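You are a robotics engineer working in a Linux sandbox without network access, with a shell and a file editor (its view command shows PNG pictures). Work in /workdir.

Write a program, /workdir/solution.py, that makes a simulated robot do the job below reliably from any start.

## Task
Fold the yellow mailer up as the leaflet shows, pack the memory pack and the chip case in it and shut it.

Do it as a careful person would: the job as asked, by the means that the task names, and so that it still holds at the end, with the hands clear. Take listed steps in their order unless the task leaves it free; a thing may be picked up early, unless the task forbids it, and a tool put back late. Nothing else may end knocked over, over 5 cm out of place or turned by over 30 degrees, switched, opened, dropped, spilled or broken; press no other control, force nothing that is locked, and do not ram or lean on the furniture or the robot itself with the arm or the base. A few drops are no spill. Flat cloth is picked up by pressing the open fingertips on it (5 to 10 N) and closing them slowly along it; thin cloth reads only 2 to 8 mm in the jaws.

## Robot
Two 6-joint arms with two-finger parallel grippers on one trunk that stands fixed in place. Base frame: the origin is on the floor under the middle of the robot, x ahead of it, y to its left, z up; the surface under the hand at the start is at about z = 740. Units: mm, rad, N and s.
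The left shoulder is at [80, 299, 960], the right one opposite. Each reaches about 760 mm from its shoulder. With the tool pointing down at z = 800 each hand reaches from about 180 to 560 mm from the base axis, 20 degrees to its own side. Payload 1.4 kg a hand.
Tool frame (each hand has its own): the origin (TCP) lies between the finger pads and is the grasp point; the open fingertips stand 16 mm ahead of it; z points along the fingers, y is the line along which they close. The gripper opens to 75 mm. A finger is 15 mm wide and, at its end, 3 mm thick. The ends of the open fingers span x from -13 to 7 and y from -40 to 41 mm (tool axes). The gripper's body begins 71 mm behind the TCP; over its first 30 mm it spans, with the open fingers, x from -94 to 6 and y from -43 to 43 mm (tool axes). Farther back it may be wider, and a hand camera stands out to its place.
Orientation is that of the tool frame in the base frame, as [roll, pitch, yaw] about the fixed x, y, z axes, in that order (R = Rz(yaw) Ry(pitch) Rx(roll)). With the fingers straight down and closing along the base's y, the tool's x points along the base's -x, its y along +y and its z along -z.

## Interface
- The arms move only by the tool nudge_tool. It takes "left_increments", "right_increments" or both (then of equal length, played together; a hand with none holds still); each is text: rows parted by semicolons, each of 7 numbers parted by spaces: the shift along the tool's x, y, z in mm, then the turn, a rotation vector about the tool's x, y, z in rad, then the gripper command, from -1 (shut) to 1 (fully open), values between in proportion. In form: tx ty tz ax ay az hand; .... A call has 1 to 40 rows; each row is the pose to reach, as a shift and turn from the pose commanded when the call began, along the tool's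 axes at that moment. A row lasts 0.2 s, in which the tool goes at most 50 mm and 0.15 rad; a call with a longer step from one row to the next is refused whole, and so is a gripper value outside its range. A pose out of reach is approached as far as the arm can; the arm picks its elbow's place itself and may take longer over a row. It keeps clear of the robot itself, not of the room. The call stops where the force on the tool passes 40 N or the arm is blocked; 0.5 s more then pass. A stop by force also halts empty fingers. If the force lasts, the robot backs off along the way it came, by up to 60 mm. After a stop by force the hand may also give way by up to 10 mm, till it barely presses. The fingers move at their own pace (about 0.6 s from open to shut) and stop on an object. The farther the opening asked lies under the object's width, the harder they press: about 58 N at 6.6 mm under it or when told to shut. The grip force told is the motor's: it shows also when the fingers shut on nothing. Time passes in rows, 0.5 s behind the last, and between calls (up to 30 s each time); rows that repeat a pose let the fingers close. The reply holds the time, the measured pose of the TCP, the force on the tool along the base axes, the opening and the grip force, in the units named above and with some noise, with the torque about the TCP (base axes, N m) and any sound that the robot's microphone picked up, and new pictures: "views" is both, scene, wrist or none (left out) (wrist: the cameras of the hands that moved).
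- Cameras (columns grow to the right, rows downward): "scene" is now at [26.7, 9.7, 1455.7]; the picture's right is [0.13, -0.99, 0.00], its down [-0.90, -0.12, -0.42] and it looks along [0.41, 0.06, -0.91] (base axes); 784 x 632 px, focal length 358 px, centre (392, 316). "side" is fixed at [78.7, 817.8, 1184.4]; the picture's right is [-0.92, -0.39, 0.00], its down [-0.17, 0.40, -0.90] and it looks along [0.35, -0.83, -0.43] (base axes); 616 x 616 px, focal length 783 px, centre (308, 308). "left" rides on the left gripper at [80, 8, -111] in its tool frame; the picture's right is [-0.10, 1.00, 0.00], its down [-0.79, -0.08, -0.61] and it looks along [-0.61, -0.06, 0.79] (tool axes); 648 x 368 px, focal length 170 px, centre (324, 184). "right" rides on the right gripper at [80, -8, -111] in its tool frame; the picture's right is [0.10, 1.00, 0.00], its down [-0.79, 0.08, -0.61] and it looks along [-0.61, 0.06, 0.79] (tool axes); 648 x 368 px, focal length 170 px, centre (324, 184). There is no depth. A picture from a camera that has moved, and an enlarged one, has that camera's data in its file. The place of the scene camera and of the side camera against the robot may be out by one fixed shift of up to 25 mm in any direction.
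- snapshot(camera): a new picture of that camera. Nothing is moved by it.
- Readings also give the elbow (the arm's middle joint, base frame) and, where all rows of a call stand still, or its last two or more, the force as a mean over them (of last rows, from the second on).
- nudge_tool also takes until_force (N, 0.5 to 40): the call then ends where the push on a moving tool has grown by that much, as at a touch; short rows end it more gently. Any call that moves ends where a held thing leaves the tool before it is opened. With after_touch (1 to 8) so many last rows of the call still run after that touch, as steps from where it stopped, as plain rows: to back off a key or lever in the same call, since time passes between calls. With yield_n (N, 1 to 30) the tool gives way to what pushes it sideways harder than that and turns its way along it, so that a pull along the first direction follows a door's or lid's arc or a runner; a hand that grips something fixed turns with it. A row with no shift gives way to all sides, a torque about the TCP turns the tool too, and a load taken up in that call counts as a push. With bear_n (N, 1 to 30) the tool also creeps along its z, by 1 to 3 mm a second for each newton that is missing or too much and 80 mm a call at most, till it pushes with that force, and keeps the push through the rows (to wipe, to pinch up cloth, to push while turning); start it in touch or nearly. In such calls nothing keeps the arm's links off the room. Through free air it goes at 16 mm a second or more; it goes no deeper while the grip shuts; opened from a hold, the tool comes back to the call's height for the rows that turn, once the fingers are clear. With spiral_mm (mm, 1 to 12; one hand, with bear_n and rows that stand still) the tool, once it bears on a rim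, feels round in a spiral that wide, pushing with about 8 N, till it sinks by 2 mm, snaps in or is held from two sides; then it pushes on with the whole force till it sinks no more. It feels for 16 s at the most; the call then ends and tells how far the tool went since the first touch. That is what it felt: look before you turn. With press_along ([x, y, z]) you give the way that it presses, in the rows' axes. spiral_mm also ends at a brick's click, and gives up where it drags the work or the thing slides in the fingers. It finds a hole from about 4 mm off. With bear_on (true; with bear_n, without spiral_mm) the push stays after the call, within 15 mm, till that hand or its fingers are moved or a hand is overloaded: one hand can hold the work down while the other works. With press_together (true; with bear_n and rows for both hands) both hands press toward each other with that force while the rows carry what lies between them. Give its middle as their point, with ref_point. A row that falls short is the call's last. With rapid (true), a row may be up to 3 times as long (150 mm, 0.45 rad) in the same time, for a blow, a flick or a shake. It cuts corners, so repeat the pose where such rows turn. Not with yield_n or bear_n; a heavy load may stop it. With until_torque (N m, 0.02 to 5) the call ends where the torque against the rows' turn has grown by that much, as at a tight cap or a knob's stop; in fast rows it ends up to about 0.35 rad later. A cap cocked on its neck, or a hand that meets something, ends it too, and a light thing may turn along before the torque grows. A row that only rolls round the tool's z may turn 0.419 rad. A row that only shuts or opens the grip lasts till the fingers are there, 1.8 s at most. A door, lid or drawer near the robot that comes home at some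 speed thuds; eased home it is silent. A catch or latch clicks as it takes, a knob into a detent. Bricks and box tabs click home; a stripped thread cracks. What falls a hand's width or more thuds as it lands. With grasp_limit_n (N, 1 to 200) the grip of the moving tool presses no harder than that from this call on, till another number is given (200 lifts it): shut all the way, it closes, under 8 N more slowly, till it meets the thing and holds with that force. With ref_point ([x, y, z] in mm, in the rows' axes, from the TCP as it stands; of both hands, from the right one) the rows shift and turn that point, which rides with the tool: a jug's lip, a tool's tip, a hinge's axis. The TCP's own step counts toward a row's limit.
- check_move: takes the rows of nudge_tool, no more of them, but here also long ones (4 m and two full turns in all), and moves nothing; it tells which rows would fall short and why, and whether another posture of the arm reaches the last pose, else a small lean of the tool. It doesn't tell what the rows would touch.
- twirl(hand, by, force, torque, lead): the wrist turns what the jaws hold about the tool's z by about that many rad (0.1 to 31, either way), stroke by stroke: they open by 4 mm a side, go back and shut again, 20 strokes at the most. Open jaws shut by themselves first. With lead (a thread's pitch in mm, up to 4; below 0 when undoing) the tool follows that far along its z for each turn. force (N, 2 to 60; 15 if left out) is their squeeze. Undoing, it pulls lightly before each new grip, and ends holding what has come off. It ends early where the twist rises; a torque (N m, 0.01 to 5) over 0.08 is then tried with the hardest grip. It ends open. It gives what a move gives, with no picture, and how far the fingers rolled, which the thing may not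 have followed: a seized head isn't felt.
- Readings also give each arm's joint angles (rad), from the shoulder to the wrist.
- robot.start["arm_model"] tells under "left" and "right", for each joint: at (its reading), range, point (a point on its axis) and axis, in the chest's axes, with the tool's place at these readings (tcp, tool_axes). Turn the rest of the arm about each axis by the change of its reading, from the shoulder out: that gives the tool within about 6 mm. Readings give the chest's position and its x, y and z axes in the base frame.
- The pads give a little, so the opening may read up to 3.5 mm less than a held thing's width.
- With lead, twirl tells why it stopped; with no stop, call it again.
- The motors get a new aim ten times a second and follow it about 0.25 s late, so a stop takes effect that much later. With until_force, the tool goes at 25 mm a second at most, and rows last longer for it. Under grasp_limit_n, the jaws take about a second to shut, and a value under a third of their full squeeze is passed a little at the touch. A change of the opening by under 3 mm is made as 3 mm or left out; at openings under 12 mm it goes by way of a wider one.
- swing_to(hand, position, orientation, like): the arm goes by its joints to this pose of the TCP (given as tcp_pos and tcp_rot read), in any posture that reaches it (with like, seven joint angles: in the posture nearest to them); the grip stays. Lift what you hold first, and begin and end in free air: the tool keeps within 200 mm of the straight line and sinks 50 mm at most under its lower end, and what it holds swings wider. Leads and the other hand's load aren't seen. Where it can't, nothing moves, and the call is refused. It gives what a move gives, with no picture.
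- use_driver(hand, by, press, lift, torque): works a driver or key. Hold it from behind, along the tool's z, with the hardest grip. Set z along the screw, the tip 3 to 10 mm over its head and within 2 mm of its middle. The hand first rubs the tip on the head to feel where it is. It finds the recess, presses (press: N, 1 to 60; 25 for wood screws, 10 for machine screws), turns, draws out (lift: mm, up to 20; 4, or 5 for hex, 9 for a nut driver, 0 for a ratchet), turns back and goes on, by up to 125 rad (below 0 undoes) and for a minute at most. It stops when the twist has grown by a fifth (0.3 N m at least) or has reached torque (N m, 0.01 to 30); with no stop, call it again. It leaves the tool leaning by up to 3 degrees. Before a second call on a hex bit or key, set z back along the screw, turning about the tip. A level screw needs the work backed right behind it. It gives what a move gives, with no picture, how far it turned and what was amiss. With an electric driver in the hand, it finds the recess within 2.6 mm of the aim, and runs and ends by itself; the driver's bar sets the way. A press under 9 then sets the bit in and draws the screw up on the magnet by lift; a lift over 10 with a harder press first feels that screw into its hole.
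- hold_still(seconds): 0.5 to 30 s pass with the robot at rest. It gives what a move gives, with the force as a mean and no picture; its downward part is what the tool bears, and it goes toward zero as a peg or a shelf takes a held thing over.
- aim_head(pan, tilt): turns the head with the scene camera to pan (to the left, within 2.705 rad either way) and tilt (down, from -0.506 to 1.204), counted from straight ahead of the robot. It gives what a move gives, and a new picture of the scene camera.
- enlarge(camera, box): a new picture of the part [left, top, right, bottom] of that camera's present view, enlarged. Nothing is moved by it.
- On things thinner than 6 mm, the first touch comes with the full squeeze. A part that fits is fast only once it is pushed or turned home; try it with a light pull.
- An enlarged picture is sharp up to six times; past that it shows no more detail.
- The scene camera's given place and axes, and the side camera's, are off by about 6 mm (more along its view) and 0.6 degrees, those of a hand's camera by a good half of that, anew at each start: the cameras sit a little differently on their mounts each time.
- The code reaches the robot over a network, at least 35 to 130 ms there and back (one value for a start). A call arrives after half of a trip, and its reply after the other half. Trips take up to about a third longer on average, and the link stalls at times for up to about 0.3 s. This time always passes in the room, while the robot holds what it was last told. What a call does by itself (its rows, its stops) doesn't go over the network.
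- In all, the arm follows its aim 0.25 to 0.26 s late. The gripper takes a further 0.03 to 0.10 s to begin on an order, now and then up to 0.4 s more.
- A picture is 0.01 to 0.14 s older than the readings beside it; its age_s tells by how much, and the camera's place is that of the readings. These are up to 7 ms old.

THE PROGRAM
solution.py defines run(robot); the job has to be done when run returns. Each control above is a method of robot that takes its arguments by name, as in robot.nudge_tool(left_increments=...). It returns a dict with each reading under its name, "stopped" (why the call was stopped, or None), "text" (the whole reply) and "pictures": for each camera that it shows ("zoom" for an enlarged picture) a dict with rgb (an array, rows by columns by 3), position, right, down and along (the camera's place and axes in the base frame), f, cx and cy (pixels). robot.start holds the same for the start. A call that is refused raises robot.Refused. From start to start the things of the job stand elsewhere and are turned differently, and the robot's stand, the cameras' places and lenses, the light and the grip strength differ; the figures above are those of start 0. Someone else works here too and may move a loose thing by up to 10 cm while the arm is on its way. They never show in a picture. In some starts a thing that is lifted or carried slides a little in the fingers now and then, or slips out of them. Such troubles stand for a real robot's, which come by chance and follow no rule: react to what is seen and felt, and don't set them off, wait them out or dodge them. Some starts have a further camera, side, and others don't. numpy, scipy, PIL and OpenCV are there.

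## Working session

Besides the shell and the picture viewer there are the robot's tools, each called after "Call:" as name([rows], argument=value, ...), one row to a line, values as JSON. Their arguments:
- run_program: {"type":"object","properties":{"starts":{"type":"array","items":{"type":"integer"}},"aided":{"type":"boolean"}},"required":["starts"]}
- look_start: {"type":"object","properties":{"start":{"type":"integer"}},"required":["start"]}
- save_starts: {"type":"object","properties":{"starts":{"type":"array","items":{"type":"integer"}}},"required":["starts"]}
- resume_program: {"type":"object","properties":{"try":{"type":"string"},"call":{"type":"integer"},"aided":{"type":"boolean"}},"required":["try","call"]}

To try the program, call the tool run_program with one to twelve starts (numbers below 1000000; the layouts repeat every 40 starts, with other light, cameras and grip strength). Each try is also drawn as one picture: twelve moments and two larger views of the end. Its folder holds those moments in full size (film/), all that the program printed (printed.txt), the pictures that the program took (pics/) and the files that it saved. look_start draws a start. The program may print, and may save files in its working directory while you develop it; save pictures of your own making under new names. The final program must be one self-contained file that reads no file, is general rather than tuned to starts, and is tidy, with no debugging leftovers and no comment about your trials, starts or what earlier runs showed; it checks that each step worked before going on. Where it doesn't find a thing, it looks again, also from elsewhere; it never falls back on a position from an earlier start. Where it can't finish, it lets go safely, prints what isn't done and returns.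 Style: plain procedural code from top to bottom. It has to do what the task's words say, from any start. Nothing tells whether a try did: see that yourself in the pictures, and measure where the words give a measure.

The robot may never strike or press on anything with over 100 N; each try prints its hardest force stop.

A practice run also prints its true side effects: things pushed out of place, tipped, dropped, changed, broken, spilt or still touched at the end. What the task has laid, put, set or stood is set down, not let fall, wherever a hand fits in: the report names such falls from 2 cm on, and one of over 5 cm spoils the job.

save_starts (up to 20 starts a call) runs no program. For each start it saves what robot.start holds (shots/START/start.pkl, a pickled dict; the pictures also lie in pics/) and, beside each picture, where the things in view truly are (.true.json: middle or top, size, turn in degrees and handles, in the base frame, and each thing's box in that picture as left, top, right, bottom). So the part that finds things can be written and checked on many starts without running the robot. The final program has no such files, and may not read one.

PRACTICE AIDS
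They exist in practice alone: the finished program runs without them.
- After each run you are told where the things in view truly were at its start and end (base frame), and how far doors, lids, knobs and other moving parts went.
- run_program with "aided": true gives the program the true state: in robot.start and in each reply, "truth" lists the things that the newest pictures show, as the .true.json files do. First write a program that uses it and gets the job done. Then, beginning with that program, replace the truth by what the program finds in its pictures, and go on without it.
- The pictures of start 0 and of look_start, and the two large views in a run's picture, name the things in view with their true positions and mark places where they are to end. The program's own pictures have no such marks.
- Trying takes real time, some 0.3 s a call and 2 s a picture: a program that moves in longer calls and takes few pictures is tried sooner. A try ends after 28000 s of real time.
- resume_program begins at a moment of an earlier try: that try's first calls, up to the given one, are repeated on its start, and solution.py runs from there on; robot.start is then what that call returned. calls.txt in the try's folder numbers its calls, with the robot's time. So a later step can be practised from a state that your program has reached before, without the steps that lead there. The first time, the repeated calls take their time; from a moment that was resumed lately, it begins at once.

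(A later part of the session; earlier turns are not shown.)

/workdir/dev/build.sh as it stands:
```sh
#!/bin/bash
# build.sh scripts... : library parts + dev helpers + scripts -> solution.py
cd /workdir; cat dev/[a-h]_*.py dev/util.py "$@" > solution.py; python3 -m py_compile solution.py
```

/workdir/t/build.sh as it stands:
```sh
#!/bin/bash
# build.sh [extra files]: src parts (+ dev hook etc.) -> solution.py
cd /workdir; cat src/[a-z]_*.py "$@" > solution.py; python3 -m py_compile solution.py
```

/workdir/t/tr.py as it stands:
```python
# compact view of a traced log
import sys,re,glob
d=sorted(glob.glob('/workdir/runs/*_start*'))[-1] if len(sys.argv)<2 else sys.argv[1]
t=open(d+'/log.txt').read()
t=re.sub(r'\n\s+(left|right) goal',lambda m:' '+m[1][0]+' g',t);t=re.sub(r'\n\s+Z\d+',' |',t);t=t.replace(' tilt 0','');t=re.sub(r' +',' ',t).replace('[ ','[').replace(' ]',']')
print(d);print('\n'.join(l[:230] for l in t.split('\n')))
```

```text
truly, parts that move: yellow mailer left front ear turns from 90 (shut) to 0 (open) degrees: -0 at the start, -21.3 to 156.7 on the way, 89.4 at the end; yellow mailer front wall turns from 90 (shut) to 0 (open) degrees: 0 at the start, -4.1 to 146.2 on the way, 89.1 at the end; yellow mailer left outer wall turns from 90 (shut) to 0 (open) degrees: -0 at the start, -0.1 to 90.5 on the way, 89.5 at the end; yellow mailer left wall top turns from 90 (shut) to 0 (open) degrees: -0 at the start, -0 to 93.6 on the way, 92.8 at the end; yellow mailer left inner wall turns from 90 (shut) to 0 (open) degrees: -0 at the start, -0.1 to 111.1 on the way, 86.5 at the end; yellow mailer right front ear turns from 90 (shut) to 0 (open) degrees: -0 at the start, -21.3 to 155.3 on the way, 89.4 at the end; yellow mailer left back ear turns from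 90 (shut) to 0 (open) degrees: 0 at the start, -34 to 162.3 on the way, 89.5 at the end; yellow mailer back wall turns from 90 (shut) to 0 (open) degrees: -0 at the start, -0 to 150.1 on the way, 91.3 at the end
The mailer is folded, packed and shut.
calls 499 clock 1074.4 clicks 2

start 163: the program ran to its end; ended at 1069 s after 504 calls; force stops 0; side effects: none; picture: runs/125_start163/film.png
truly, at the start (base frame, mm): yellow mailer middle [456.0, -36.0, 741.0], turned -83.0 degrees; memory pack middle [476.0, 263.0, 748.0], turned 97.0 degrees; yellow mailer inside top [460.0, -35.0, 743.0], turned -83.0 degrees; chip case middle [499.0, -374.0, 748.0], turned 36.0 degrees; yellow mailer left front ear middle [364.0, 64.0, 741.0], turned to -0.0 degrees (shut 90.0, open 0.0); yellow mailer left wall top middle [438.0, 117.0, 741.0], turned to -0.0 degrees (shut 90.0, open 0.0); yellow mailer left outer wall middle [442.0, 84.0, 741.0], turned to -0.0 degrees (shut 90.0, open 0.0); yellow mailer left inner wall middle [434.0, 148.0, 741.0], turned to -0.0 degrees (shut 90.0, open 0.0); yellow mailer front wall middle [376.0, -46.0, 741.0], turned to 0.0 degrees (shut 90.0, open 0.0); yellow mailer left back ear middle [522.0, 83.0, 741.0], turned to 0.0 degrees (shut 90.0, open 0.0); yellow mailer back wall middle [537.0, -26.0, 741.0], turned to -0.0 degrees (shut 90.0, open 0.0); yellow mailer right front ear middle [391.0, -155.0, 741.0], turned to -0.0 degrees (shut 90.0, open 0.0); yellow mailer left lid wing middle [603.0, 84.0, 741.0], turned to 0.0 degrees (shut 90.0, open 0.0); yellow mailer right outer wall middle [471.0, -155.0, 741.0], turned to -0.0 degrees (shut 90.0, open 0.0); yellow mailer lid middle [616.0, -16.0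, 741.0], turned to -0.0 degrees (shut 90.0, open 0.0); yellow mailer right wall top middle [475.0, -188.0, 741.0], turned to -0.0 degrees (shut 90.0, open 0.0)
truly, at the end (base frame, mm): yellow mailer middle [383.0, 2.0, 741.0], turned -90.0 degrees; memory pack middle [390.0, 6.0, 751.0], turned 88.0 degrees; yellow mailer inside top [387.0, 2.0, 743.0], turned -90.0 degrees; chip case middle [385.0, 1.0, 767.0], turned -1.0 degrees; yellow mailer left wall top middle [383.0, 90.0, 800.0], turned to 94.1 degrees (shut 90.0, open 0.0); yellow mailer left front ear middle [354.0, 90.0, 770.0], turned to 89.5 degrees (shut 90.0, open 0.0); yellow mailer right wall top middle [383.0, -86.0, 800.0], turned to 91.7 degrees (shut 90.0, open 0.0); yellow mailer right front ear middle [354.0, -86.0, 770.0], turned to 89.4 degrees (shut 90.0, open 0.0); yellow mailer left outer wall middle [383.0, 93.0, 771.0], turned to 89.6 degrees (shut 90.0, open 0.0); yellow mailer right outer wall middle [383.0, -89.0, 771.0], turned to 89.5 degrees (shut 90.0, open 0.0); yellow mailer left inner wall middle [383.0, 86.0, 771.0], turned to 85.1 degrees (shut 90.0, open 0.0); yellow mailer left lid wing middle [385.0, 82.0, 777.0], turned to 89.0 degrees (shut 90.0, open 0.0); yellow mailer right inner wall middle [383.0, -82.0, 772.0], turned to 87.6 degrees (shut 90.0, open 0.0); yellow mailer right lid wing middle [384.0, -77.0, 777.0], turned to 90.5 degrees (shut 90.0, open 0.0); yellow mailer left back ear middle [412.0, 89.0, 769.0], turned to 89.5 degrees (shut 90.0, open 0.0); yellow mailer right back ear middle [412.0, -86.0, 769.0], turned to 89.5 degrees (shut 90.0, open 0.0)
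truly, parts that move: yellow mailer left front ear turns from 90 (shut) to 0 (open) degrees: -0 at the start, -22.6 to 159.1 on the way, 89.5 at the end; yellow mailer left wall top turns from 90 (shut) to 0 (open) degrees: -0 at the start, -0 to 94.9 on the way, 94.1 at the end; yellow mailer left outer wall turns from 90 (shut) to 0 (open) degrees: -0 at the start, -0.1 to 90.5 on the way, 89.6 at the end; yellow mailer left inner wall turns from 90 (shut) to 0 (open) degrees: -0 at the start, -0 to 111.5 on the way, 85.1 at the end; yellow mailer front wall turns from 90 (shut) to 0 (open) degrees: 0 at the start, -4.6 to 146.7 on the way, 89.2 at the end; yellow mailer left back ear turns from 90 (shut) to 0 (open) degrees: 0 at the start, -35.1 to 161.6 on the way, 89.5 at the end; yellow mailer back wall turns from 90 (shut) to 0 (open) degrees: -0 at the start, -0.1 to 150.4 on the way, 91.3 at the end; yellow mailer right front ear turns from 90 (shut) to 0 (open) degrees: -0 at the start, -22.6 to 158.2 on the way, 89.4 at the end
The mailer is folded, packed and shut.
calls 504 clock 1069.2 clicks 2

start 186: the program ran to its end; ended at 1109 s after 518 calls; force stops 0; side effects: none; picture: runs/125_start186/film.png
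truly, at the start (base frame, mm): yellow mailer middle [327.0, 150.0, 741.0], turned -109.0 degrees; memory pack middle [334.0, 447.0, 748.0], turned 77.0 degrees; yellow mailer inside top [331.0, 149.0, 743.0], turned -109.0 degrees; chip case middle [373.0, -185.0, 748.0], turned -8.0 degrees; yellow mailer right wall top middle [277.0, 5.0, 741.0], turned to -0.0 degrees (shut 90.0, open 0.0); yellow mailer right inner wall middle [266.0, -25.0, 741.0], turned to -0.0 degrees (shut 90.0, open 0.0); yellow mailer left wall top middle [378.0, 295.0, 741.0], turned to -0.0 degrees (shut 90.0, open 0.0); yellow mailer right outer wall middle [288.0, 36.0, 741.0], turned to -0.0 degrees (shut 90.0, open 0.0); yellow mailer left outer wall middle [367.0, 264.0, 741.0], turned to -0.0 degrees (shut 90.0, open 0.0); yellow mailer left inner wall middle [389.0, 325.0, 741.0], turned to -0.0 degrees (shut 90.0, open 0.0); yellow mailer left front ear middle [289.0, 280.0, 741.0], turned to -0.0 degrees (shut 90.0, open 0.0); yellow mailer right front ear middle [216.0, 73.0, 741.0], turned to -0.0 degrees (shut 90.0, open 0.0); yellow mailer right back ear middle [366.0, 20.0, 741.0], turned to 0.0 degrees (shut 90.0, open 0.0); yellow mailer left back ear middle [439.0, 227.0, 741.0], turned to 0.0 degrees (shut 90.0, open 0.0); yellow mailer front wall middle [251.0, 177.0, 741.0], turned to 0.0 degrees (shut 90.0, open 0.0); yellow mailer right lid wing middle [446.0, 2.0, 741.0], turned to 0.0 degrees (shut 90.0, open 0.0)
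truly, at the end (base frame, mm): yellow mailer middle [388.0, 0.0, 741.0], turned -90.0 degrees; memory pack middle [396.0, -1.0, 751.0], turned -92.0 degrees; yellow mailer inside top [392.0, 0.0, 743.0], turned -90.0 degrees; chip case middle [395.0, -3.0, 767.0], turned 0.0 degrees; yellow mailer left wall top middle [388.0, 88.0, 800.0], turned to 92.9 degrees (shut 90.0, open 0.0); yellow mailer left front ear middle [358.0, 88.0, 770.0], turned to 89.4 degrees (shut 90.0, open 0.0); yellow mailer right wall top middle [388.0, -88.0, 800.0], turned to 92.5 degrees (shut 90.0, open 0.0); yellow mailer right front ear middle [358.0, -88.0, 770.0], turned to 89.4 degrees (shut 90.0, open 0.0); yellow mailer left outer wall middle [388.0, 91.0, 771.0], turned to 89.5 degrees (shut 90.0, open 0.0); yellow mailer right outer wall middle [388.0, -91.0, 771.0], turned to 89.5 degrees (shut 90.0, open 0.0); yellow mailer left inner wall middle [388.0, 84.0, 771.0], turned to 86.4 degrees (shut 90.0, open 0.0); yellow mailer left lid wing middle [389.0, 80.0, 777.0], turned to 89.0 degrees (shut 90.0, open 0.0); yellow mailer right inner wall middle [388.0, -84.0, 772.0], turned to 86.8 degrees (shut 90.0, open 0.0); yellow mailer right lid wing middle [389.0, -80.0, 777.0], turned to 89.1 degrees (shut 90.0, open 0.0); yellow mailer left back ear middle [416.0, 88.0, 769.0], turned to 89.5 degrees (shut 90.0, open 0.0); yellow mailer right back ear middle [416.0, -87.0, 769.0], turned to 89.5 degrees (shut 90.0, open 0.0)
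truly, parts that move: yellow mailer right wall top turns from 90 (shut) to 0 (open) degrees: -0 at the start, -0.4 to 93.4 on the way, 92.5 at the end; yellow mailer right inner wall turns from 90 (shut) to 0 (open) degrees: -0 at the start, -0.1 to 111.1 on the way, 86.8 at the end; yellow mailer left wall top turns from 90 (shut) to 0 (open) degrees: -0 at the start, -0.3 to 94 on the way, 92.9 at the end; yellow mailer right outer wall turns from 90 (shut) to 0 (open) degrees: -0 at the start, -0.1 to 90.4 on the way, 89.5 at the end; yellow mailer left outer wall turns from 90 (shut) to 0 (open) degrees: -0 at the start, -0.1 to 90.5 on the way, 89.5 at the end; yellow mailer left inner wall turns from 90 (shut) to 0 (open) degrees: -0 at the start, -0 to 111.1 on the way, 86.4 at the end; yellow mailer left front ear turns from 90 (shut) to 0 (open) degrees: -0 at the start, -21.6 to 161.1 on the way, 89.4 at the end; yellow mailer right front ear turns from 90 (shut) to 0 (open) degrees: -0 at the start, -21.6 to 156.8 on the way, 89.4 at the end
The mailer is folded, packed and shut.
calls 518 clock 1109.0 clicks 2

start 134: the program ran to its end; ended at 1083 s after 509 calls; force stops 0; side effects: none; picture: runs/125_start134/film.png
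truly, at the start (base frame, mm): yellow mailer middle [349.0, 56.0, 741.0], turned -70.0 degrees; memory pack middle [398.0, 359.0, 748.0], turned 29.0 degrees; yellow mailer inside top [353.0, 58.0, 743.0], turned -70.0 degrees; chip case middle [363.0, -221.0, 748.0], turned -4.0 degrees; yellow mailer right front ear middle [312.0, -74.0, 741.0], turned to -0.0 degrees (shut 90.0, open 0.0); yellow mailer right outer wall middle [390.0, -57.0, 741.0], turned to -0.0 degrees (shut 90.0, open 0.0); yellow mailer right wall top middle [402.0, -88.0, 741.0], turned to -0.0 degrees (shut 90.0, open 0.0); yellow mailer right inner wall middle [413.0, -118.0, 741.0], turned to -0.0 degrees (shut 90.0, open 0.0); yellow mailer front wall middle [273.0, 29.0, 741.0], turned to 0.0 degrees (shut 90.0, open 0.0); yellow mailer right back ear middle [461.0, -19.0, 741.0], turned to 0.0 degrees (shut 90.0, open 0.0); yellow mailer left outer wall middle [307.0, 170.0, 741.0], turned to -0.0 degrees (shut 90.0, open 0.0); yellow mailer left wall top middle [296.0, 200.0, 741.0], turned to -0.0 degrees (shut 90.0, open 0.0); yellow mailer left front ear middle [236.0, 132.0, 741.0], turned to -0.0 degrees (shut 90.0, open 0.0); yellow mailer left inner wall middle [285.0, 230.0, 741.0], turned to -0.0 degrees (shut 90.0, open 0.0); yellow mailer left back ear middle [386.0, 187.0, 741.0], turned to 0.0 degrees (shut 90.0, open 0.0); yellow mailer back wall middle [425.0, 84.0, 741.0], turned to -0.0 degrees (shut 90.0, open 0.0)
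truly, at the end (base frame, mm): yellow mailer middle [384.0, 4.0, 741.0], turned -90.0 degrees; memory pack middle [393.0, -3.0, 751.0], turned -92.0 degrees; yellow mailer inside top [388.0, 4.0, 743.0], turned -90.0 degrees; chip case middle [391.0, 5.0, 767.0], turned 1.0 degrees; yellow mailer left wall top middle [384.0, 92.0, 800.0], turned to 91.7 degrees (shut 90.0, open 0.0); yellow mailer left front ear middle [354.0, 92.0, 770.0], turned to 89.4 degrees (shut 90.0, open 0.0); yellow mailer right wall top middle [384.0, -83.0, 800.0], turned to 91.4 degrees (shut 90.0, open 0.0); yellow mailer right front ear middle [355.0, -83.0, 770.0], turned to 89.4 degrees (shut 90.0, open 0.0); yellow mailer left outer wall middle [383.0, 95.0, 771.0], turned to 89.5 degrees (shut 90.0, open 0.0); yellow mailer right outer wall middle [384.0, -87.0, 771.0], turned to 89.5 degrees (shut 90.0, open 0.0); yellow mailer left inner wall middle [384.0, 88.0, 772.0], turned to 87.6 degrees (shut 90.0, open 0.0); yellow mailer left lid wing middle [385.0, 84.0, 777.0], turned to 89.0 degrees (shut 90.0, open 0.0); yellow mailer right inner wall middle [384.0, -80.0, 772.0], turned to 87.9 degrees (shut 90.0, open 0.0); yellow mailer right lid wing middle [385.0, -76.0, 777.0], turned to 89.0 degrees (shut 90.0, open 0.0); yellow mailer left back ear middle [412.0, 92.0, 769.0], turned to 89.5 degrees (shut 90.0, open 0.0); yellow mailer right back ear middle [412.0, -83.0, 769.0], turned to 89.5 degrees (shut 90.0, open 0.0)
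truly, parts that move: yellow mailer right front ear turns from 90 (shut) to 0 (open) degrees: -0 at the start, -20.2 to 157.2 on the way, 89.4 at the end; yellow mailer right outer wall turns from 90 (shut) to 0 (open) degrees: -0 at the start, -0.1 to 90.4 on the way, 89.5 at the end; yellow mailer right wall top turns from 90 (shut) to 0 (open) degrees: -0 at the start, -0.1 to 92.7 on the way, 91.4 at the end; yellow mailer right inner wall turns from 90 (shut) to 0 (open) degrees: -0 at the start, -0 to 111.3 on the way, 87.9 at the end; yellow mailer front wall turns from 90 (shut) to 0 (open) degrees: 0 at the start, -4.6 to 145.7 on the way, 89.2 at the end; yellow mailer right back ear turns from 90 (shut) to 0 (open) degrees: 0 at the start, -35.6 to 157.4 on the way, 89.5 at the end; yellow mailer left outer wall turns from 90 (shut) to 0 (open) degrees: -0 at the start, -0.1 to 90.5 on the way, 89.5 at the end; yellow mailer left wall top turns from 90 (shut) to 0 (open) degrees: -0 at the start, -0 to 92.4 on the way, 91.7 at the end
The mailer is folded, packed and shut.
calls 509 clock 1082.8 clicks 2

start 201: the program ran to its end; ended at 1085 s after 520 calls; force stops 0; side effects: none; picture: runs/125_start201/film.png
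truly, at the start (base frame, mm): yellow mailer middle [452.0, -25.0, 741.0], turned -105.0 degrees; memory pack middle [460.0, 288.0, 748.0], turned -105.0 degrees; yellow mailer inside top [455.0, -26.0, 743.0], turned -105.0 degrees; chip case middle [495.0, -321.0, 748.0], turned -20.0 degrees; yellow mailer left front ear middle [403.0, 102.0, 741.0], turned to -0.0 degrees (shut 90.0, open 0.0); yellow mailer front wall middle [374.0, -4.0, 741.0], turned to 0.0 degrees (shut 90.0, open 0.0); yellow mailer left outer wall middle [483.0, 91.0, 741.0], turned to -0.0 degrees (shut 90.0, open 0.0); yellow mailer left wall top middle [491.0, 123.0, 741.0], turned to -0.0 degrees (shut 90.0, open 0.0); yellow mailer left inner wall middle [499.0, 154.0, 741.0], turned to -0.0 degrees (shut 90.0, open 0.0); yellow mailer right front ear middle [346.0, -111.0, 741.0], turned to -0.0 degrees (shut 90.0, open 0.0); yellow mailer left back ear middle [557.0, 61.0, 741.0], turned to 0.0 degrees (shut 90.0, open 0.0); yellow mailer back wall middle [530.0, -46.0, 741.0], turned to -0.0 degrees (shut 90.0, open 0.0); yellow mailer right outer wall middle [421.0, -142.0, 741.0], turned to -0.0 degrees (shut 90.0, open 0.0); yellow mailer right wall top middle [412.0, -173.0, 741.0], turned to -0.0 degrees (shut 90.0, open 0.0); yellow mailer right back ear middle [500.0, -152.0, 741.0], turned to 0.0 degrees (shut 90.0, open 0.0); yellow mailer left lid wing middle [633.0, 31.0, 741.0], turned to 0.0 degrees (shut 90.0, open 0.0)
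truly, at the end (base frame, mm): yellow mailer middle [386.0, -2.0, 741.0], turned -90.0 degrees; memory pack middle [395.0, -4.0, 751.0], turned 87.0 degrees; yellow mailer inside top [390.0, -2.0, 743.0], turned -90.0 degrees; chip case middle [391.0, -3.0, 767.0], turned -1.0 degrees; yellow mailer right wall top middle [386.0, -90.0, 800.0], turned to 92.9 degrees (shut 90.0, open 0.0); yellow mailer left wall top middle [386.0, 86.0, 800.0], turned to 92.6 degrees (shut 90.0, open 0.0); yellow mailer right front ear middle [357.0, -90.0, 770.0], turned to 89.4 degrees (shut 90.0, open 0.0); yellow mailer left front ear middle [357.0, 86.0, 770.0], turned to 89.4 degrees (shut 90.0, open 0.0); yellow mailer right outer wall middle [386.0, -93.0, 771.0], turned to 89.5 degrees (shut 90.0, open 0.0); yellow mailer left outer wall middle [386.0, 89.0, 771.0], turned to 89.5 degrees (shut 90.0, open 0.0); yellow mailer right inner wall middle [386.0, -86.0, 771.0], turned to 86.4 degrees (shut 90.0, open 0.0); yellow mailer right lid wing middle [387.0, -82.0, 777.0], turned to 89.0 degrees (shut 90.0, open 0.0); yellow mailer left inner wall middle [386.0, 82.0, 772.0], turned to 86.7 degrees (shut 90.0, open 0.0); yellow mailer left lid wing middle [387.0, 78.0, 777.0], turned to 89.0 degrees (shut 90.0, open 0.0); yellow mailer right back ear middle [415.0, -89.0, 769.0], turned to 89.5 degrees (shut 90.0, open 0.0); yellow mailer left back ear middle [414.0, 86.0, 769.0], turned to 89.5 degrees (shut 90.0, open 0.0)
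truly, parts that move: yellow mailer left front ear turns from 90 (shut) to 0 (open) degrees: -0 at the start, -24.1 to 153.1 on the way, 89.4 at the end; yellow mailer front wall turns from 90 (shut) to 0 (open) degrees: 0 at the start, -4 to 147.2 on the way, 89.2 at the end; yellow mailer left outer wall turns from 90 (shut) to 0 (open) degrees: -0 at the start, -0.2 to 90.5 on the way, 89.5 at the end; yellow mailer left wall top turns from 90 (shut) to 0 (open) degrees: -0 at the start, -0 to 93.5 on the way, 92.6 at the end; yellow mailer left inner wall turns from 90 (shut) to 0 (open) degrees: -0 at the start, -0 to 111.9 on the way, 86.7 at the end; yellow mailer right front ear turns from 90 (shut) to 0 (open) degrees: -0 at the start, -24.1 to 157.2 on the way, 89.4 at the end; yellow mailer left back ear turns from 90 (shut) to 0 (open) degrees: 0 at the start, -35.5 to 160.5 on the way, 89.5 at the end; yellow mailer back wall turns from 90 (shut) to 0 (open) degrees: -0 at the start, -0 to 150.6 on the way, 91.3 at the end
The mailer is folded, packed and shut.
calls 520 clock 1084.9 clicks 2

start 205: the program ran to its end; ended at 1346 s after 629 calls; force stops 0; side effects: none; picture: runs/125_start205/film.png
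truly, at the start (base frame, mm): yellow mailer middle [485.0, 36.0, 741.0], turned -97.0 degrees; memory pack middle [525.0, 397.0, 748.0], turned 123.0 degrees; yellow mailer inside top [489.0, 36.0, 743.0], turned -97.0 degrees; chip case middle [456.0, -262.0, 748.0], turned 20.0 degrees; yellow mailer right front ear middle [392.0, -63.0, 741.0], turned to -0.0 degrees (shut 90.0, open 0.0); yellow mailer right wall top middle [466.0, -116.0, 741.0], turned to -0.0 degrees (shut 90.0, open 0.0); yellow mailer right outer wall middle [470.0, -83.0, 741.0], turned to -0.0 degrees (shut 90.0, open 0.0); yellow mailer right inner wall middle [461.0, -148.0, 741.0], turned to -0.0 degrees (shut 90.0, open 0.0); yellow mailer front wall middle [405.0, 46.0, 741.0], turned to 0.0 degrees (shut 90.0, open 0.0); yellow mailer right back ear middle [550.0, -83.0, 741.0], turned to 0.0 degrees (shut 90.0, open 0.0); yellow mailer left front ear middle [420.0, 155.0, 741.0], turned to -0.0 degrees (shut 90.0, open 0.0); yellow mailer back wall middle [565.0, 26.0, 741.0], turned to -0.0 degrees (shut 90.0, open 0.0); yellow mailer left outer wall middle [500.0, 156.0, 741.0], turned to -0.0 degrees (shut 90.0, open 0.0); yellow mailer right lid wing middle [631.0, -84.0, 741.0], turned to 0.0 degrees (shut 90.0, open 0.0); yellow mailer left wall top middle [504.0, 188.0, 741.0], turned to -0.0 degrees (shut 90.0, open 0.0); yellow mailer lid middle [644.0, 16.0, 741.0], turned to -0.0 degrees (shut 90.0, open 0.0)
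truly, at the end (base frame, mm): yellow mailer middle [383.0, 6.0, 741.0], turned -91.0 degrees; memory pack middle [392.0, 8.0, 751.0], turned 87.0 degrees; yellow mailer inside top [387.0, 6.0, 743.0], turned -91.0 degrees; chip case middle [390.0, 5.0, 767.0], turned -2.0 degrees; yellow mailer right wall top middle [382.0, -81.0, 800.0], turned to 92.9 degrees (shut 90.0, open 0.0); yellow mailer left wall top middle [384.0, 94.0, 800.0], turned to 92.1 degrees (shut 90.0, open 0.0); yellow mailer right front ear middle [353.0, -81.0, 770.0], turned to 89.4 degrees (shut 90.0, open 0.0); yellow mailer left front ear middle [355.0, 94.0, 770.0], turned to 89.4 degrees (shut 90.0, open 0.0); yellow mailer right outer wall middle [382.0, -85.0, 771.0], turned to 89.5 degrees (shut 90.0, open 0.0); yellow mailer left outer wall middle [384.0, 97.0, 771.0], turned to 89.5 degrees (shut 90.0, open 0.0); yellow mailer right inner wall middle [382.0, -78.0, 771.0], turned to 86.4 degrees (shut 90.0, open 0.0); yellow mailer right lid wing middle [384.0, -74.0, 777.0], turned to 89.0 degrees (shut 90.0, open 0.0); yellow mailer left inner wall middle [384.0, 90.0, 772.0], turned to 87.2 degrees (shut 90.0, open 0.0); yellow mailer left lid wing middle [385.0, 86.0, 777.0], turned to 89.0 degrees (shut 90.0, open 0.0); yellow mailer right back ear middle [411.0, -82.0, 769.0], turned to 89.5 degrees (shut 90.0, open 0.0); yellow mailer left back ear middle [413.0, 94.0, 769.0], turned to 89.5 degrees (shut 90.0, open 0.0)
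truly, parts that move: yellow mailer right front ear turns from 90 (shut) to 0 (open) degrees: -0 at the start, -23.2 to 155.2 on the way, 89.4 at the end; yellow mailer right wall top turns from 90 (shut) to 0 (open) degrees: -0 at the start, -0.2 to 93.7 on the way, 92.9 at the end; yellow mailer right outer wall turns from 90 (shut) to 0 (open) degrees: -0 at the start, -0.1 to 90.4 on the way, 89.5 at the end; yellow mailer right inner wall turns from 90 (shut) to 0 (open) degrees: -0 at the start, -0 to 111.3 on the way, 86.4 at the end; yellow mailer front wall turns from 90 (shut) to 0 (open) degrees: 0 at the start, -5.4 to 146.9 on the way, 89.3 at the end; yellow mailer right back ear turns from 90 (shut) to 0 (open) degrees: 0 at the start, -37.3 to 159.3 on the way, 89.5 at the end; yellow mailer left front ear turns from 90 (shut) to 0 (open) degrees: -0 at the start, -23.2 to 157.7 on the way, 89.4 at the end; yellow mailer back wall turns from 90 (shut) to 0 (open) degrees: -0 at the start, -0.1 to 151.1 on the way, 91.2 at the end
The mailer is folded, packed and shut.
calls 629 clock 1346.2 clicks 2

start 208: the program ran to its end; ended at 1081 s after 505 calls; force stops 0; side effects: none; picture: runs/125_start208/film.png
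truly, at the start (base frame, mm): yellow mailer middle [483.0, -49.0, 741.0], turned -41.0 degrees; memory pack middle [510.0, 353.0, 748.0], turned 15.0 degrees; yellow mailer inside top [486.0, -46.0, 743.0], turned -41.0 degrees; chip case middle [490.0, -289.0, 748.0], turned -29.0 degrees; yellow mailer left inner wall middle [344.0, 73.0, 741.0], turned to -0.0 degrees (shut 90.0, open 0.0); yellow mailer left lid wing middle [513.0, 139.0, 741.0], turned to 0.0 degrees (shut 90.0, open 0.0); yellow mailer right front ear middle [514.0, -181.0, 741.0], turned to -0.0 degrees (shut 90.0, open 0.0)
truly, at the end (base frame, mm): yellow mailer middle [377.0, 6.0, 741.0], turned -91.0 degrees; memory pack middle [387.0, 4.0, 751.0], turned -94.0 degrees; yellow mailer inside top [381.0, 6.0, 743.0], turned -91.0 degrees; chip case middle [384.0, 4.0, 767.0], turned -3.0 degrees; yellow mailer left wall top middle [378.0, 94.0, 800.0], turned to 92.8 degrees (shut 90.0, open 0.0); yellow mailer right wall top middle [375.0, -82.0, 800.0], turned to 94.1 degrees (shut 90.0, open 0.0); yellow mailer left front ear middle [349.0, 94.0, 770.0], turned to 89.4 degrees (shut 90.0, open 0.0); yellow mailer right front ear middle [346.0, -81.0, 770.0], turned to 89.4 degrees (shut 90.0, open 0.0); yellow mailer left outer wall middle [378.0, 97.0, 771.0], turned to 89.5 degrees (shut 90.0, open 0.0); yellow mailer right outer wall middle [375.0, -85.0, 771.0], turned to 89.6 degrees (shut 90.0, open 0.0); yellow mailer left inner wall middle [378.0, 90.0, 772.0], turned to 86.5 degrees (shut 90.0, open 0.0); yellow mailer right inner wall middle [375.0, -78.0, 771.0], turned to 85.2 degrees (shut 90.0, open 0.0); yellow mailer left lid wing middle [379.0, 86.0, 777.0],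 turned to 89.0 degrees (shut 90.0, open 0.0); yellow mailer right lid wing middle [376.0, -74.0, 777.0], turned to 89.0 degrees (shut 90.0, open 0.0); yellow mailer right back ear middle [404.0, -82.0, 769.0], turned to 89.5 degrees (shut 90.0, open 0.0); yellow mailer left back ear middle [406.0, 93.0, 769.0], turned to 89.5 degrees (shut 90.0, open 0.0)
truly, parts that move: yellow mailer left inner wall turns from 90 (shut) to 0 (open) degrees: -0 at the start, -0.1 to 111 on the way, 86.5 at the end; yellow mailer left lid wing turns from 90 (shut) to 0 (open) degrees: 0 at the start, 0 to 152.3 on the way, 89 at the end; yellow mailer right front ear turns from 90 (shut) to 0 (open) degrees: -0 at the start, -16.7 to 155.4 on the way, 89.4 at the end; yellow mailer front wall turns from 90 (shut) to 0 (open) degrees: 0 at the start, -4.4 to 144.2 on the way, 89.2 at the end; yellow mailer left wall top turns from 90 (shut) to 0 (open) degrees: -0 at the start, -0.1 to 93.7 on the way, 92.8 at the end; yellow mailer left front ear turns from 90 (shut) to 0 (open) degrees: -0 at the start, -16.7 to 157.5 on the way, 89.4 at the end; yellow mailer left back ear turns from 90 (shut) to 0 (open) degrees: 0 at the start, -35.1 to 163 on the way, 89.5 at the end; yellow mailer left outer wall turns from 90 (shut) to 0 (open) degrees: -0 at the start, -0.1 to 90.5 on the way, 89.5 at the end
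The mailer is folded, packed and shut.
calls 505 clock 1081.0 clicks 2

start 209: the program ran to its end; ended at 1056 s after 500 calls; force stops 0; side effects: none; picture: runs/125_start209/film.png
truly, at the start (base frame, mm): yellow mailer middle [370.0, 122.0, 741.0], turned -20.0 degrees; memory pack middle [340.0, 468.0, 748.0], turned 114.0 degrees; yellow mailer inside top [372.0, 126.0, 743.0], turned -20.0 degrees; chip case middle [363.0, -183.0, 748.0], turned 24.0 degrees; yellow mailer left back ear middle [293.0, 234.0, 741.0], turned to 0.0 degrees (shut 90.0, open 0.0); yellow mailer left lid wing middle [329.0, 307.0, 741.0], turned to 0.0 degrees (shut 90.0, open 0.0); yellow mailer back wall middle [398.0, 198.0, 741.0], turned to -0.0 degrees (shut 90.0, open 0.0); yellow mailer left outer wall middle [257.0, 162.0, 741.0], turned to -0.0 degrees (shut 90.0, open 0.0); yellow mailer left wall top middle [226.0, 174.0, 741.0], turned to -0.0 degrees (shut 90.0, open 0.0); yellow mailer lid middle [424.0, 273.0, 741.0], turned to -0.0 degrees (shut 90.0, open 0.0); yellow mailer left inner wall middle [196.0, 184.0, 741.0], turned to -0.0 degrees (shut 90.0, open 0.0); yellow mailer tuck flap middle [450.0, 344.0, 741.0], turned to -0.0 degrees (shut 90.0, open 0.0); yellow mailer left front ear middle [240.0, 84.0, 741.0], turned to -0.0 degrees (shut 90.0, open 0.0); yellow mailer front wall middle [343.0, 46.0, 741.0], turned to 0.0 degrees (shut 90.0, open 0.0); yellow mailer right lid wing middle [519.0, 239.0, 741.0], turned to 0.0 degrees (shut 90.0, open 0.0); yellow mailer right back ear middle [501.0, 160.0, 741.0], turned to 0.0 degrees (shut 90.0, open 0.0)
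truly, at the end (base frame, mm): yellow mailer middle [384.0, 12.0, 741.0], turned -92.0 degrees; memory pack middle [393.0, 17.0, 751.0], turned -94.0 degrees; yellow mailer inside top [388.0, 12.0, 743.0], turned -92.0 degrees; chip case middle [393.0, 8.0, 767.0], turned -1.0 degrees; yellow mailer left wall top middle [387.0, 100.0, 800.0], turned to 92.0 degrees (shut 90.0, open 0.0); yellow mailer right wall top middle [382.0, -75.0, 800.0], turned to 93.2 degrees (shut 90.0, open 0.0); yellow mailer left front ear middle [358.0, 101.0, 770.0], turned to 89.4 degrees (shut 90.0, open 0.0); yellow mailer right front ear middle [353.0, -74.0, 770.0], turned to 89.4 degrees (shut 90.0, open 0.0); yellow mailer left outer wall middle [387.0, 103.0, 771.0], turned to 89.5 degrees (shut 90.0, open 0.0); yellow mailer right outer wall middle [382.0, -79.0, 771.0], turned to 89.5 degrees (shut 90.0, open 0.0); yellow mailer left inner wall middle [387.0, 96.0, 772.0], turned to 87.3 degrees (shut 90.0, open 0.0); yellow mailer right inner wall middle [382.0, -71.0, 771.0], turned to 86.1 degrees (shut 90.0, open 0.0); yellow mailer left lid wing middle [388.0, 92.0, 777.0], turned to 89.0 degrees (shut 90.0, open 0.0); yellow mailer right lid wing middle [383.0, -67.0, 777.0], turned to 89.7 degrees (shut 90.0, open 0.0); yellow mailer right back ear middle [410.0, -76.0, 769.0], turned to 89.5 degrees (shut 90.0, open 0.0); yellow mailer left back ear middle [415.0, 99.0, 769.0], turned to 89.5 degrees (shut 90.0, open 0.0)
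truly, parts that move: yellow mailer left back ear turns from 90 (shut) to 0 (open) degrees: 0 at the start, -37 to 160.7 on the way, 89.5 at the end; yellow mailer left lid wing turns from 90 (shut) to 0 (open) degrees: 0 at the start, 0 to 151.4 on the way, 89 at the end; yellow mailer back wall turns from 90 (shut) to 0 (open) degrees: -0 at the start, -0 to 151 on the way, 91.3 at the end; yellow mailer left outer wall turns from 90 (shut) to 0 (open) degrees: -0 at the start, -0.2 to 90.5 on the way, 89.5 at the end; yellow mailer left wall top turns from 90 (shut) to 0 (open) degrees: -0 at the start, -0 to 93 on the way, 92 at the end; yellow mailer lid turns from 90 (shut) to 0 (open) degrees: -0 at the start, -5.1 to 91.4 on the way, 91.4 at the end; yellow mailer left inner wall turns from 90 (shut) to 0 (open) degrees: -0 at the start, -0.1 to 111.5 on the way, 87.3 at the end; yellow mailer tuck flap turns from 90 (shut) to 0 (open) degrees: -0 at the start, -0.2 to 131.6 on the way, 88.2 at the end
The mailer is folded, packed and shut.
calls 500 clock 1056.2 clicks 2

start 211: the program ran to its end; ended at 1010 s after 487 calls; force stops 0; side effects: none; picture: runs/125_start211/film.png
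truly, at the start (base frame, mm): yellow mailer middle [406.0, 35.0, 741.0], turned -41.0 degrees; memory pack middle [431.0, 364.0, 748.0], turned 36.0 degrees; yellow mailer inside top [409.0, 38.0, 743.0], turned -41.0 degrees; chip case middle [380.0, -243.0, 748.0], turned -17.0 degrees; yellow mailer left back ear middle [375.0, 167.0, 741.0], turned to 0.0 degrees (shut 90.0, open 0.0); yellow mailer front wall middle [354.0, -27.0, 741.0], turned to 0.0 degrees (shut 90.0, open 0.0); yellow mailer left outer wall middle [315.0, 113.0, 741.0], turned to -0.0 degrees (shut 90.0, open 0.0); yellow mailer left wall top middle [290.0, 135.0, 741.0], turned to -0.0 degrees (shut 90.0, open 0.0); yellow mailer left lid wing middle [435.0, 222.0, 741.0], turned to 0.0 degrees (shut 90.0, open 0.0); yellow mailer left inner wall middle [266.0, 156.0, 741.0], turned to -0.0 degrees (shut 90.0, open 0.0); yellow mailer right front ear middle [437.0, -98.0, 741.0], turned to -0.0 degrees (shut 90.0, open 0.0); yellow mailer back wall middle [459.0, 96.0, 741.0], turned to -0.0 degrees (shut 90.0, open 0.0); yellow mailer left front ear middle [271.0, 46.0, 741.0], turned to -0.0 degrees (shut 90.0, open 0.0); yellow mailer lid middle [511.0, 156.0, 741.0], turned to -0.0 degrees (shut 90.0, open 0.0); yellow mailer right outer wall middle [497.0, -44.0, 741.0], turned to -0.0 degrees (shut 90.0, open 0.0); yellow mailer right wall top middle [522.0, -66.0, 741.0], turned to -0.0 degrees (shut 90.0, open 0.0)
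truly, at the end (base frame, mm): yellow mailer middle [384.0, 6.0, 741.0], turned -92.0 degrees; memory pack middle [390.0, -1.0, 751.0], turned -94.0 degrees; yellow mailer inside top [388.0, 6.0, 743.0], turned -92.0 degrees; chip case middle [390.0, 10.0, 767.0], turned -3.0 degrees; yellow mailer left wall top middle [387.0, 94.0, 800.0], turned to 91.4 degrees (shut 90.0, open 0.0); yellow mailer right wall top middle [381.0, -81.0, 800.0], turned to 94.0 degrees (shut 90.0, open 0.0); yellow mailer left front ear middle [357.0, 95.0, 770.0], turned to 89.4 degrees (shut 90.0, open 0.0); yellow mailer right front ear middle [351.0, -80.0, 770.0], turned to 89.4 degrees (shut 90.0, open 0.0); yellow mailer left outer wall middle [387.0, 97.0, 771.0], turned to 89.5 degrees (shut 90.0, open 0.0); yellow mailer right outer wall middle [380.0, -85.0, 771.0], turned to 89.5 degrees (shut 90.0, open 0.0); yellow mailer left inner wall middle [387.0, 90.0, 772.0], turned to 87.9 degrees (shut 90.0, open 0.0); yellow mailer left lid wing middle [388.0, 86.0, 777.0], turned to 89.0 degrees (shut 90.0, open 0.0); yellow mailer right inner wall middle [381.0, -77.0, 771.0], turned to 85.3 degrees (shut 90.0, open 0.0); yellow mailer right lid wing middle [382.0, -72.0, 777.0], turned to 92.4 degrees (shut 90.0, open 0.0); yellow mailer right back ear middle [409.0, -82.0, 769.0], turned to 89.5 degrees (shut 90.0, open 0.0); yellow mailer left back ear middle [415.0, 93.0, 769.0], turned to 89.5 degrees (shut 90.0, open 0.0)
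truly, parts that move: yellow mailer left back ear turns from 90 (shut) to 0 (open) degrees: 0 at the start, -36.8 to 160.3 on the way, 89.5 at the end; yellow mailer front wall turns from 90 (shut) to 0 (open) degrees: 0 at the start, -4.4 to 146.8 on the way, 89.1 at the end; yellow mailer left outer wall turns from 90 (shut) to 0 (open) degrees: -0 at the start, -0.1 to 90.5 on the way, 89.5 at the end; yellow mailer left wall top turns from 90 (shut) to 0 (open) degrees: -0 at the start, -0 to 92.4 on the way, 91.4 at the end; yellow mailer left lid wing turns from 90 (shut) to 0 (open) degrees: 0 at the start, 0 to 149 on the way, 89 at the end; yellow mailer left inner wall turns from 90 (shut) to 0 (open) degrees: -0 at the start, -0.1 to 111.3 on the way, 87.9 at the end; yellow mailer right front ear turns from 90 (shut) to 0 (open) degrees: -0 at the start, -23 to 154.8 on the way, 89.4 at the end; yellow mailer back wall turns from 90 (shut) to 0 (open) degrees: -0 at the start, -0 to 150.9 on the way, 91.3 at the end
The mailer is folded, packed and shut.
calls 487 clock 1010.2 clicks 2

start 217: the program ran to its end; ended at 1059 s after 476 calls; force stops 0; side effects: none; picture: runs/125_start217/film.png
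truly, at the start (base frame, mm): yellow mailer middle [456.0, -45.0, 741.0], turned -84.0 degrees; memory pack middle [561.0, 355.0, 748.0], turned 13.0 degrees; yellow mailer inside top [460.0, -45.0, 743.0], turned -84.0 degrees; chip case middle [529.0, -325.0, 748.0], turned 18.0 degrees; yellow mailer right inner wall middle [475.0, -230.0, 741.0], turned to -0.0 degrees (shut 90.0, open 0.0); yellow mailer right front ear middle [388.0, -163.0, 741.0], turned to -0.0 degrees (shut 90.0, open 0.0); yellow mailer left inner wall middle [437.0, 139.0, 741.0], turned to -0.0 degrees (shut 90.0, open 0.0); yellow mailer right wall top middle [472.0, -198.0, 741.0], turned to -0.0 degrees (shut 90.0, open 0.0)
truly, at the end (base frame, mm): yellow mailer middle [386.0, 6.0, 741.0], turned -91.0 degrees; memory pack middle [393.0, 6.0, 751.0], turned -91.0 degrees; yellow mailer inside top [390.0, 6.0, 743.0], turned -91.0 degrees; chip case middle [390.0, 6.0, 767.0], turned 0.0 degrees; yellow mailer right wall top middle [385.0, -82.0, 800.0], turned to 91.1 degrees (shut 90.0, open 0.0); yellow mailer left wall top middle [388.0, 93.0, 800.0], turned to 94.0 degrees (shut 90.0, open 0.0); yellow mailer left front ear middle [359.0, 94.0, 770.0], turned to 89.4 degrees (shut 90.0, open 0.0); yellow mailer right front ear middle [356.0, -81.0, 770.0], turned to 89.5 degrees (shut 90.0, open 0.0); yellow mailer right outer wall middle [385.0, -85.0, 771.0], turned to 89.5 degrees (shut 90.0, open 0.0); yellow mailer left outer wall middle [388.0, 97.0, 771.0], turned to 89.6 degrees (shut 90.0, open 0.0); yellow mailer right inner wall middle [385.0, -78.0, 772.0], turned to 88.2 degrees (shut 90.0, open 0.0); yellow mailer left inner wall middle [388.0, 89.0,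 771.0], turned to 85.3 degrees (shut 90.0, open 0.0); yellow mailer right lid wing middle [386.0, -74.0, 777.0], turned to 89.0 degrees (shut 90.0, open 0.0); yellow mailer left lid wing middle [389.0, 85.0, 777.0], turned to 89.1 degrees (shut 90.0, open 0.0); yellow mailer right back ear middle [413.0, -83.0, 769.0], turned to 89.5 degrees (shut 90.0, open 0.0); yellow mailer left back ear middle [416.0, 93.0, 769.0], turned to 89.5 degrees (shut 90.0, open 0.0)
truly, parts that move: yellow mailer right inner wall turns from 90 (shut) to 0 (open) degrees: -0 at the start, -0 to 110.6 on the way, 88.2 at the end; yellow mailer right front ear turns from 90 (shut) to 0 (open) degrees: -0 at the start, -21.6 to 160 on the way, 89.5 at the end; yellow mailer left inner wall turns from 90 (shut) to 0 (open) degrees: -0 at the start, -0 to 110.9 on the way, 85.3 at the end; yellow mailer right wall top turns from 90 (shut) to 0 (open) degrees: -0 at the start, -0.2 to 93.8 on the way, 91.1 at the end; yellow mailer right outer wall turns from 90 (shut) to 0 (open) degrees: -0 at the start, -0.1 to 90.4 on the way, 89.5 at the end; yellow mailer left wall top turns from 90 (shut) to 0 (open) degrees: -0 at the start, -0 to 95.1 on the way, 94 at the end; yellow mailer left front ear turns from 90 (shut) to 0 (open) degrees: -0 at the start, -21.6 to 157.6 on the way, 89.4 at the end; yellow mailer front wall turns from 90 (shut) to 0 (open) degrees: 0 at the start, -4.3 to 146.3 on the way, 89.2 at the end
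The mailer is folded, packed and shut.
calls 476 clock 1058.3 clicks 2
```

```bash
cd /workdir; t/build.sh; cp solution.py dev/final_v2.py; for d in runs/125_start*; do echo -n "$d: "; python3 t/tr.py $d | grep -E "^T" | tail -7 | sed -E 's/.*\] +-?[0-9.]+ //; s/li=//; s/ tu=/\//' | tr '\n' ' '; python3 t/tr.py $d | grep -E "shut the lid" | sed -E 's/.*moved//; s/lfe.*//' | tr '\n' ' '; echo; done; python3 t/tr.py runs/125_start205 | grep -v "^T" | sed -E 's/lfe=9[0-9] lbe=9[0-9]//; s/rfe=9[0-9] rbe=9[0-9]//' | cut -c1-200
```

```text
runs/125_start134: 27/122 41/125 54/124 62/133 67/133 72/133 The mailer is folded, packed and shut.  [-1. 4.] -0.0 fr=86 ba=92 li=89 tu=85  
runs/125_start161: 25/121 43/123 53/122 61/128 68/128 71/127 The mailer is folded, packed and shut.  [0. 7.5] -0.4 fr=85 ba=93 li=88 tu=86  
runs/125_start163: 29/124 40/127 51/126 59/135 67/135 72/135 The mailer is folded, packed and shut.  [-2.5 3.3] -0.8 fr=86 ba=93 li=88 tu=86  
runs/125_start186: 28/120 41/126 53/125 60/130 67/130 71/129 The mailer is folded, packed and shut.  [-3.1 6.5] -0.2 fr=86 ba=93 li=88 tu=86  
runs/125_start195: 29/115 45/115 56/113 63/119 68/114 72/112 The mailer is folded, packed and shut.  [1.3 10.8] -0.4 fr=86 ba=93 li=88 tu=87  
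runs/125_start199: 24/127 37/134 48/133 57/137 66/137 71/136 The mailer is folded, packed and shut.  [-1. 2.5] -0.2 fr=88 ba=93 li=86 tu=88  
runs/125_start201: 29/118 45/119 55/118 62/129 67/128 69/125 The mailer is folded, packed and shut.  [-0. 7.] 0.6 fr=86 ba=92 li=90 tu=85  
runs/125_start205: 30/120 41/128 52/127 60/134 66/134 73/134 The mailer is folded, packed and shut.  [-2.5 6.] -0.4 fr=87 ba=93 li=87 tu=86  
runs/125_start208: 22/130 29/137 30/140 59/143 68/143 73/143 The mailer is folded, packed and shut.  [-1.4 -5.3] -0.1 fr=86 ba=93 li=88 tu=86  
runs/125_start209: 24/124 42/127 53/126 61/132 67/131 73/129 The mailer is folded, packed and shut.  [-1.1 7.] -1.1 fr=85 ba=93 li=90 tu=85  
runs/125_start211: 18/132 36/132 50/130 58/139 68/139 72/139 The mailer is folded, packed and shut.  [-2.8 1.5] -1.6 fr=86 ba=93 li=88 tu=86  
runs/125_start217: 28/121 44/124 54/123 61/132 67/132 71/131 The mailer is folded, packed and shut.  [-1.8 6.] -0.5 fr=86 ba=93 li=87 tu=87  
runs/125_start205
blank [506.5 24.9] -97 t2w [21.7 -10.3]
L23 34s [find the mailer and calibrate the arms] [507.3 25.2] -97.3 moved [-0.3 0.7] 0.0 
 item memory pack 300 c0.25 [527.4 389.6] 123 err [-0.5 -1.7]
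 item chip case 300 c0.78 [456.3 -265.7] 20 err [-1.2 1.9]
 item chip case 300 c0.77 [456.3 -265.7] 20 err [-1.2 1.9]
 item chip case 60 c0.49 [456.2 -267.] 21 err [-1.2 0.5]
 hold chip case 47.4 [-10.5 -0.2 5.4]
 hold chip case 47.4 [-11.3 2.3 5.9]
L53 74s [put the chip case aside] [487.5 30.9] -97.3 moved [0. 0.] 0.0 
 item chip case 300 c0.82 [409.7 -365.6] 0 err [-0.6 2.9]
L67 103s [slide the mailer to the middle] [407.9 38.5] -79.9 moved [0.8 58.8] -20.6 
L79 137s [slide the mailer to the middle] [380.5 17.5] -52.0 moved [-11.6 13.1] -9.0 
L91 163s [slide the mailer to the middle] [380. 3.7] -44.8 moved [-2.5 2.7] -1.8 lo=2 
L124 227s [slide the mailer to the middle] [380. 4.2] -44.7 moved [-0.4 0.4] 0.1 
L140 258s [feel the height of the card] [380. 4.2] -44.7 moved [0. 0.] 0.0 
L163 321s [lift the front and the back wall] [378.2 0.9] -89.3 moved [-0.9 -1.8] 0.7 fr=49 ba=39 
L187 396s [raise the front and the back wall] [383.7 1.3] -87.7 moved [-0.3 5.5] 1.6 fr=83 ba=87 li=2 lfe=-7 lbe=-16 rfe=-7 rbe=-16 
L211 465s [fold in the right ears] [383.6 0.6] -87.5 moved [0.7 -0.1] 0.2 fr=72 ba=71 li=2 lfe=-7 lbe=-16  
L235 531s [fold in the left ears] [383.6 0.9] -87.6 moved [-0.2 0.] -0.1 fr=72 ba=70 li=2   
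L251 574s [set the front and the back wall upright] [383.6 0.9] -87.6 moved [0. 0.] -0.0 fr=83 ba=86 li=3   
L260 595s [lift the side flaps] [383.1 0.9] -87.6 moved [-0. -0.5] -0.0 fr=83 ba=86 li=3 tu=-2  lt=16  rt=20 
 call 277 ['stroke_wall', 'grip'] ['stopped in row 1 (left hand): the held thing left the tool; the commanded pose is now the measured one']
 call 310 ['roll_wall', 'stroke_wall'] ['heard: click']
L316 719s [roll the left side wall] [385.3 1.9] -87.8 moved [-0.9 2.3] -0.2 fr=87 ba=87 li=3  lo=90 lt=13  rt=20 ERR lt:79 li:100
L382 871s [roll the left side wall] [387.8 3.9] -88.3 moved [-1.9 2.6] -0.5 fr=87 ba=88 li=3 tu=-3  lo=90 lt=83 li=97  rt=20 
L394 897s [press the left side wall home] [387.5 5.] -88.6 moved [-1.1 -0.3] -0.3 fr=87 ba=88 li=3 tu=-3  lo=90 lt=83 li=97  rt=20 
 call 411 ['stroke_wall', 'grip'] ['stopped in row 3 (right hand): the held thing left the tool; the commanded pose is now the measured one']
 call 434 ['roll_wall', 'stroke_wall'] ['heard: click']
L440 995s [roll the right side wall] [388.5 5.] -88.2 moved [0. 1.] 0.4 fr=88 ba=88 li=3 tu=-3  lo=90 lt=83 li=97  ro=90 rt=93 ri=87 
L452 1022s [press the right side wall home] [388.3 3.7] -88.0 moved [1.2 -0.3] 0.2 fr=88 ba=88 li=3 tu=-3  lo=90 lt=83 li=97  ro=90 rt=93 ri=86 
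 item memory pack 300 c0.25 [527.4 389.6] 123 err [-0.5 -1.7]
 item memory pack 60 c0.25 [529.5 390.6] 122 err [1.6 -0.7]
 hold memory pack 35.3 [-0.9 -1.3 6.4] tilt 1
 hold memory pack 35.3 [-2.7 -1.5 2.2] tilt 16
 hold memory pack 35.3 [0.1 -1.6 3.] tilt 15
L480 1069s [pack the memory pack] [386. 3.7] -87.8 moved [-0.1 -2.3] 0.2 fr=88 ba=89 li=3 tu=-3  lo=90 lt=83 li=97  ro=90 rt=93 ri=86 
 packed memory pack 45 c0.26 [-2.3 7.8] 90 err [0.7 -0.3]
 item chip case 300 c0.82 [409.7 -365.6] 0 err [-0.6 2.9]
 item chip case 60 c0.41 [410.4 -368.7] 0 err [0.2 -0.2]
 hold chip case 47.4 [-7.2 2.9 9.5] tilt 1
 hold chip case 47.4 [-8.7 0.3 7.9]
 hold chip case 47.4 [-9.1 -1.5 9.4] tilt 1
L510 1113s [pack the chip case] [386. 4.] -87.7 moved [-0.2 0.] 0.1 fr=88 ba=89 li=3 tu=-3  lo=90 lt=83 li=97  ro=90 rt=93 ri=86 
 packed chip case 45 c0.47 [1. 13.6] 2 err [6.6 0.9]
L541 1180s [fold the right wing] [385.1 0.2] -90.0 moved [-0.2 5.1] 0.0 fr=88 ba=88 li=2 tu=-3  lo=90 lt=83 li=97  rw=89 ro=90 rt=93 ri=86 
L571 1248s [fold the left wing] [381.8 -2.9] -90.8 moved [2.9 1.8] -0.8 fr=88 ba=88 li=3 tu=-3  lw=88 lo=90 lt=83 li=97  rw=89 ro=90 rt=93 ri=86 
L588 1289s [fold the tuck flap] [381. -1.1] -90.4 moved [-1.7 -0.8] 0.4 fr=88 ba=90 li=6 tu=26  lw=88 lo=90 lt=83 li=97  rw=89 ro=90 rt=93 ri=86 
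 call 610 ['lower_upright_lid', 'follow'] ['stopped in row 3 (right hand): the held thing left the tool; the commanded pose is now the measured one']
 call 615 ['lower_upright_lid', 'follow'] ['stopped in row 3 (right hand): the held thing left the tool; the commanded pose is now the measured one']
L629 1346s [shut the lid] [387. 1.4] -90.8 moved [-2.5 6.] -0.4 fr=87 ba=93 li=87 tu=86  lw=88 lo=90 lt=83 li=97  rw=89 ro=90 rt=93 ri=86 
calls 629 clock 1346.2 clicks 2
```

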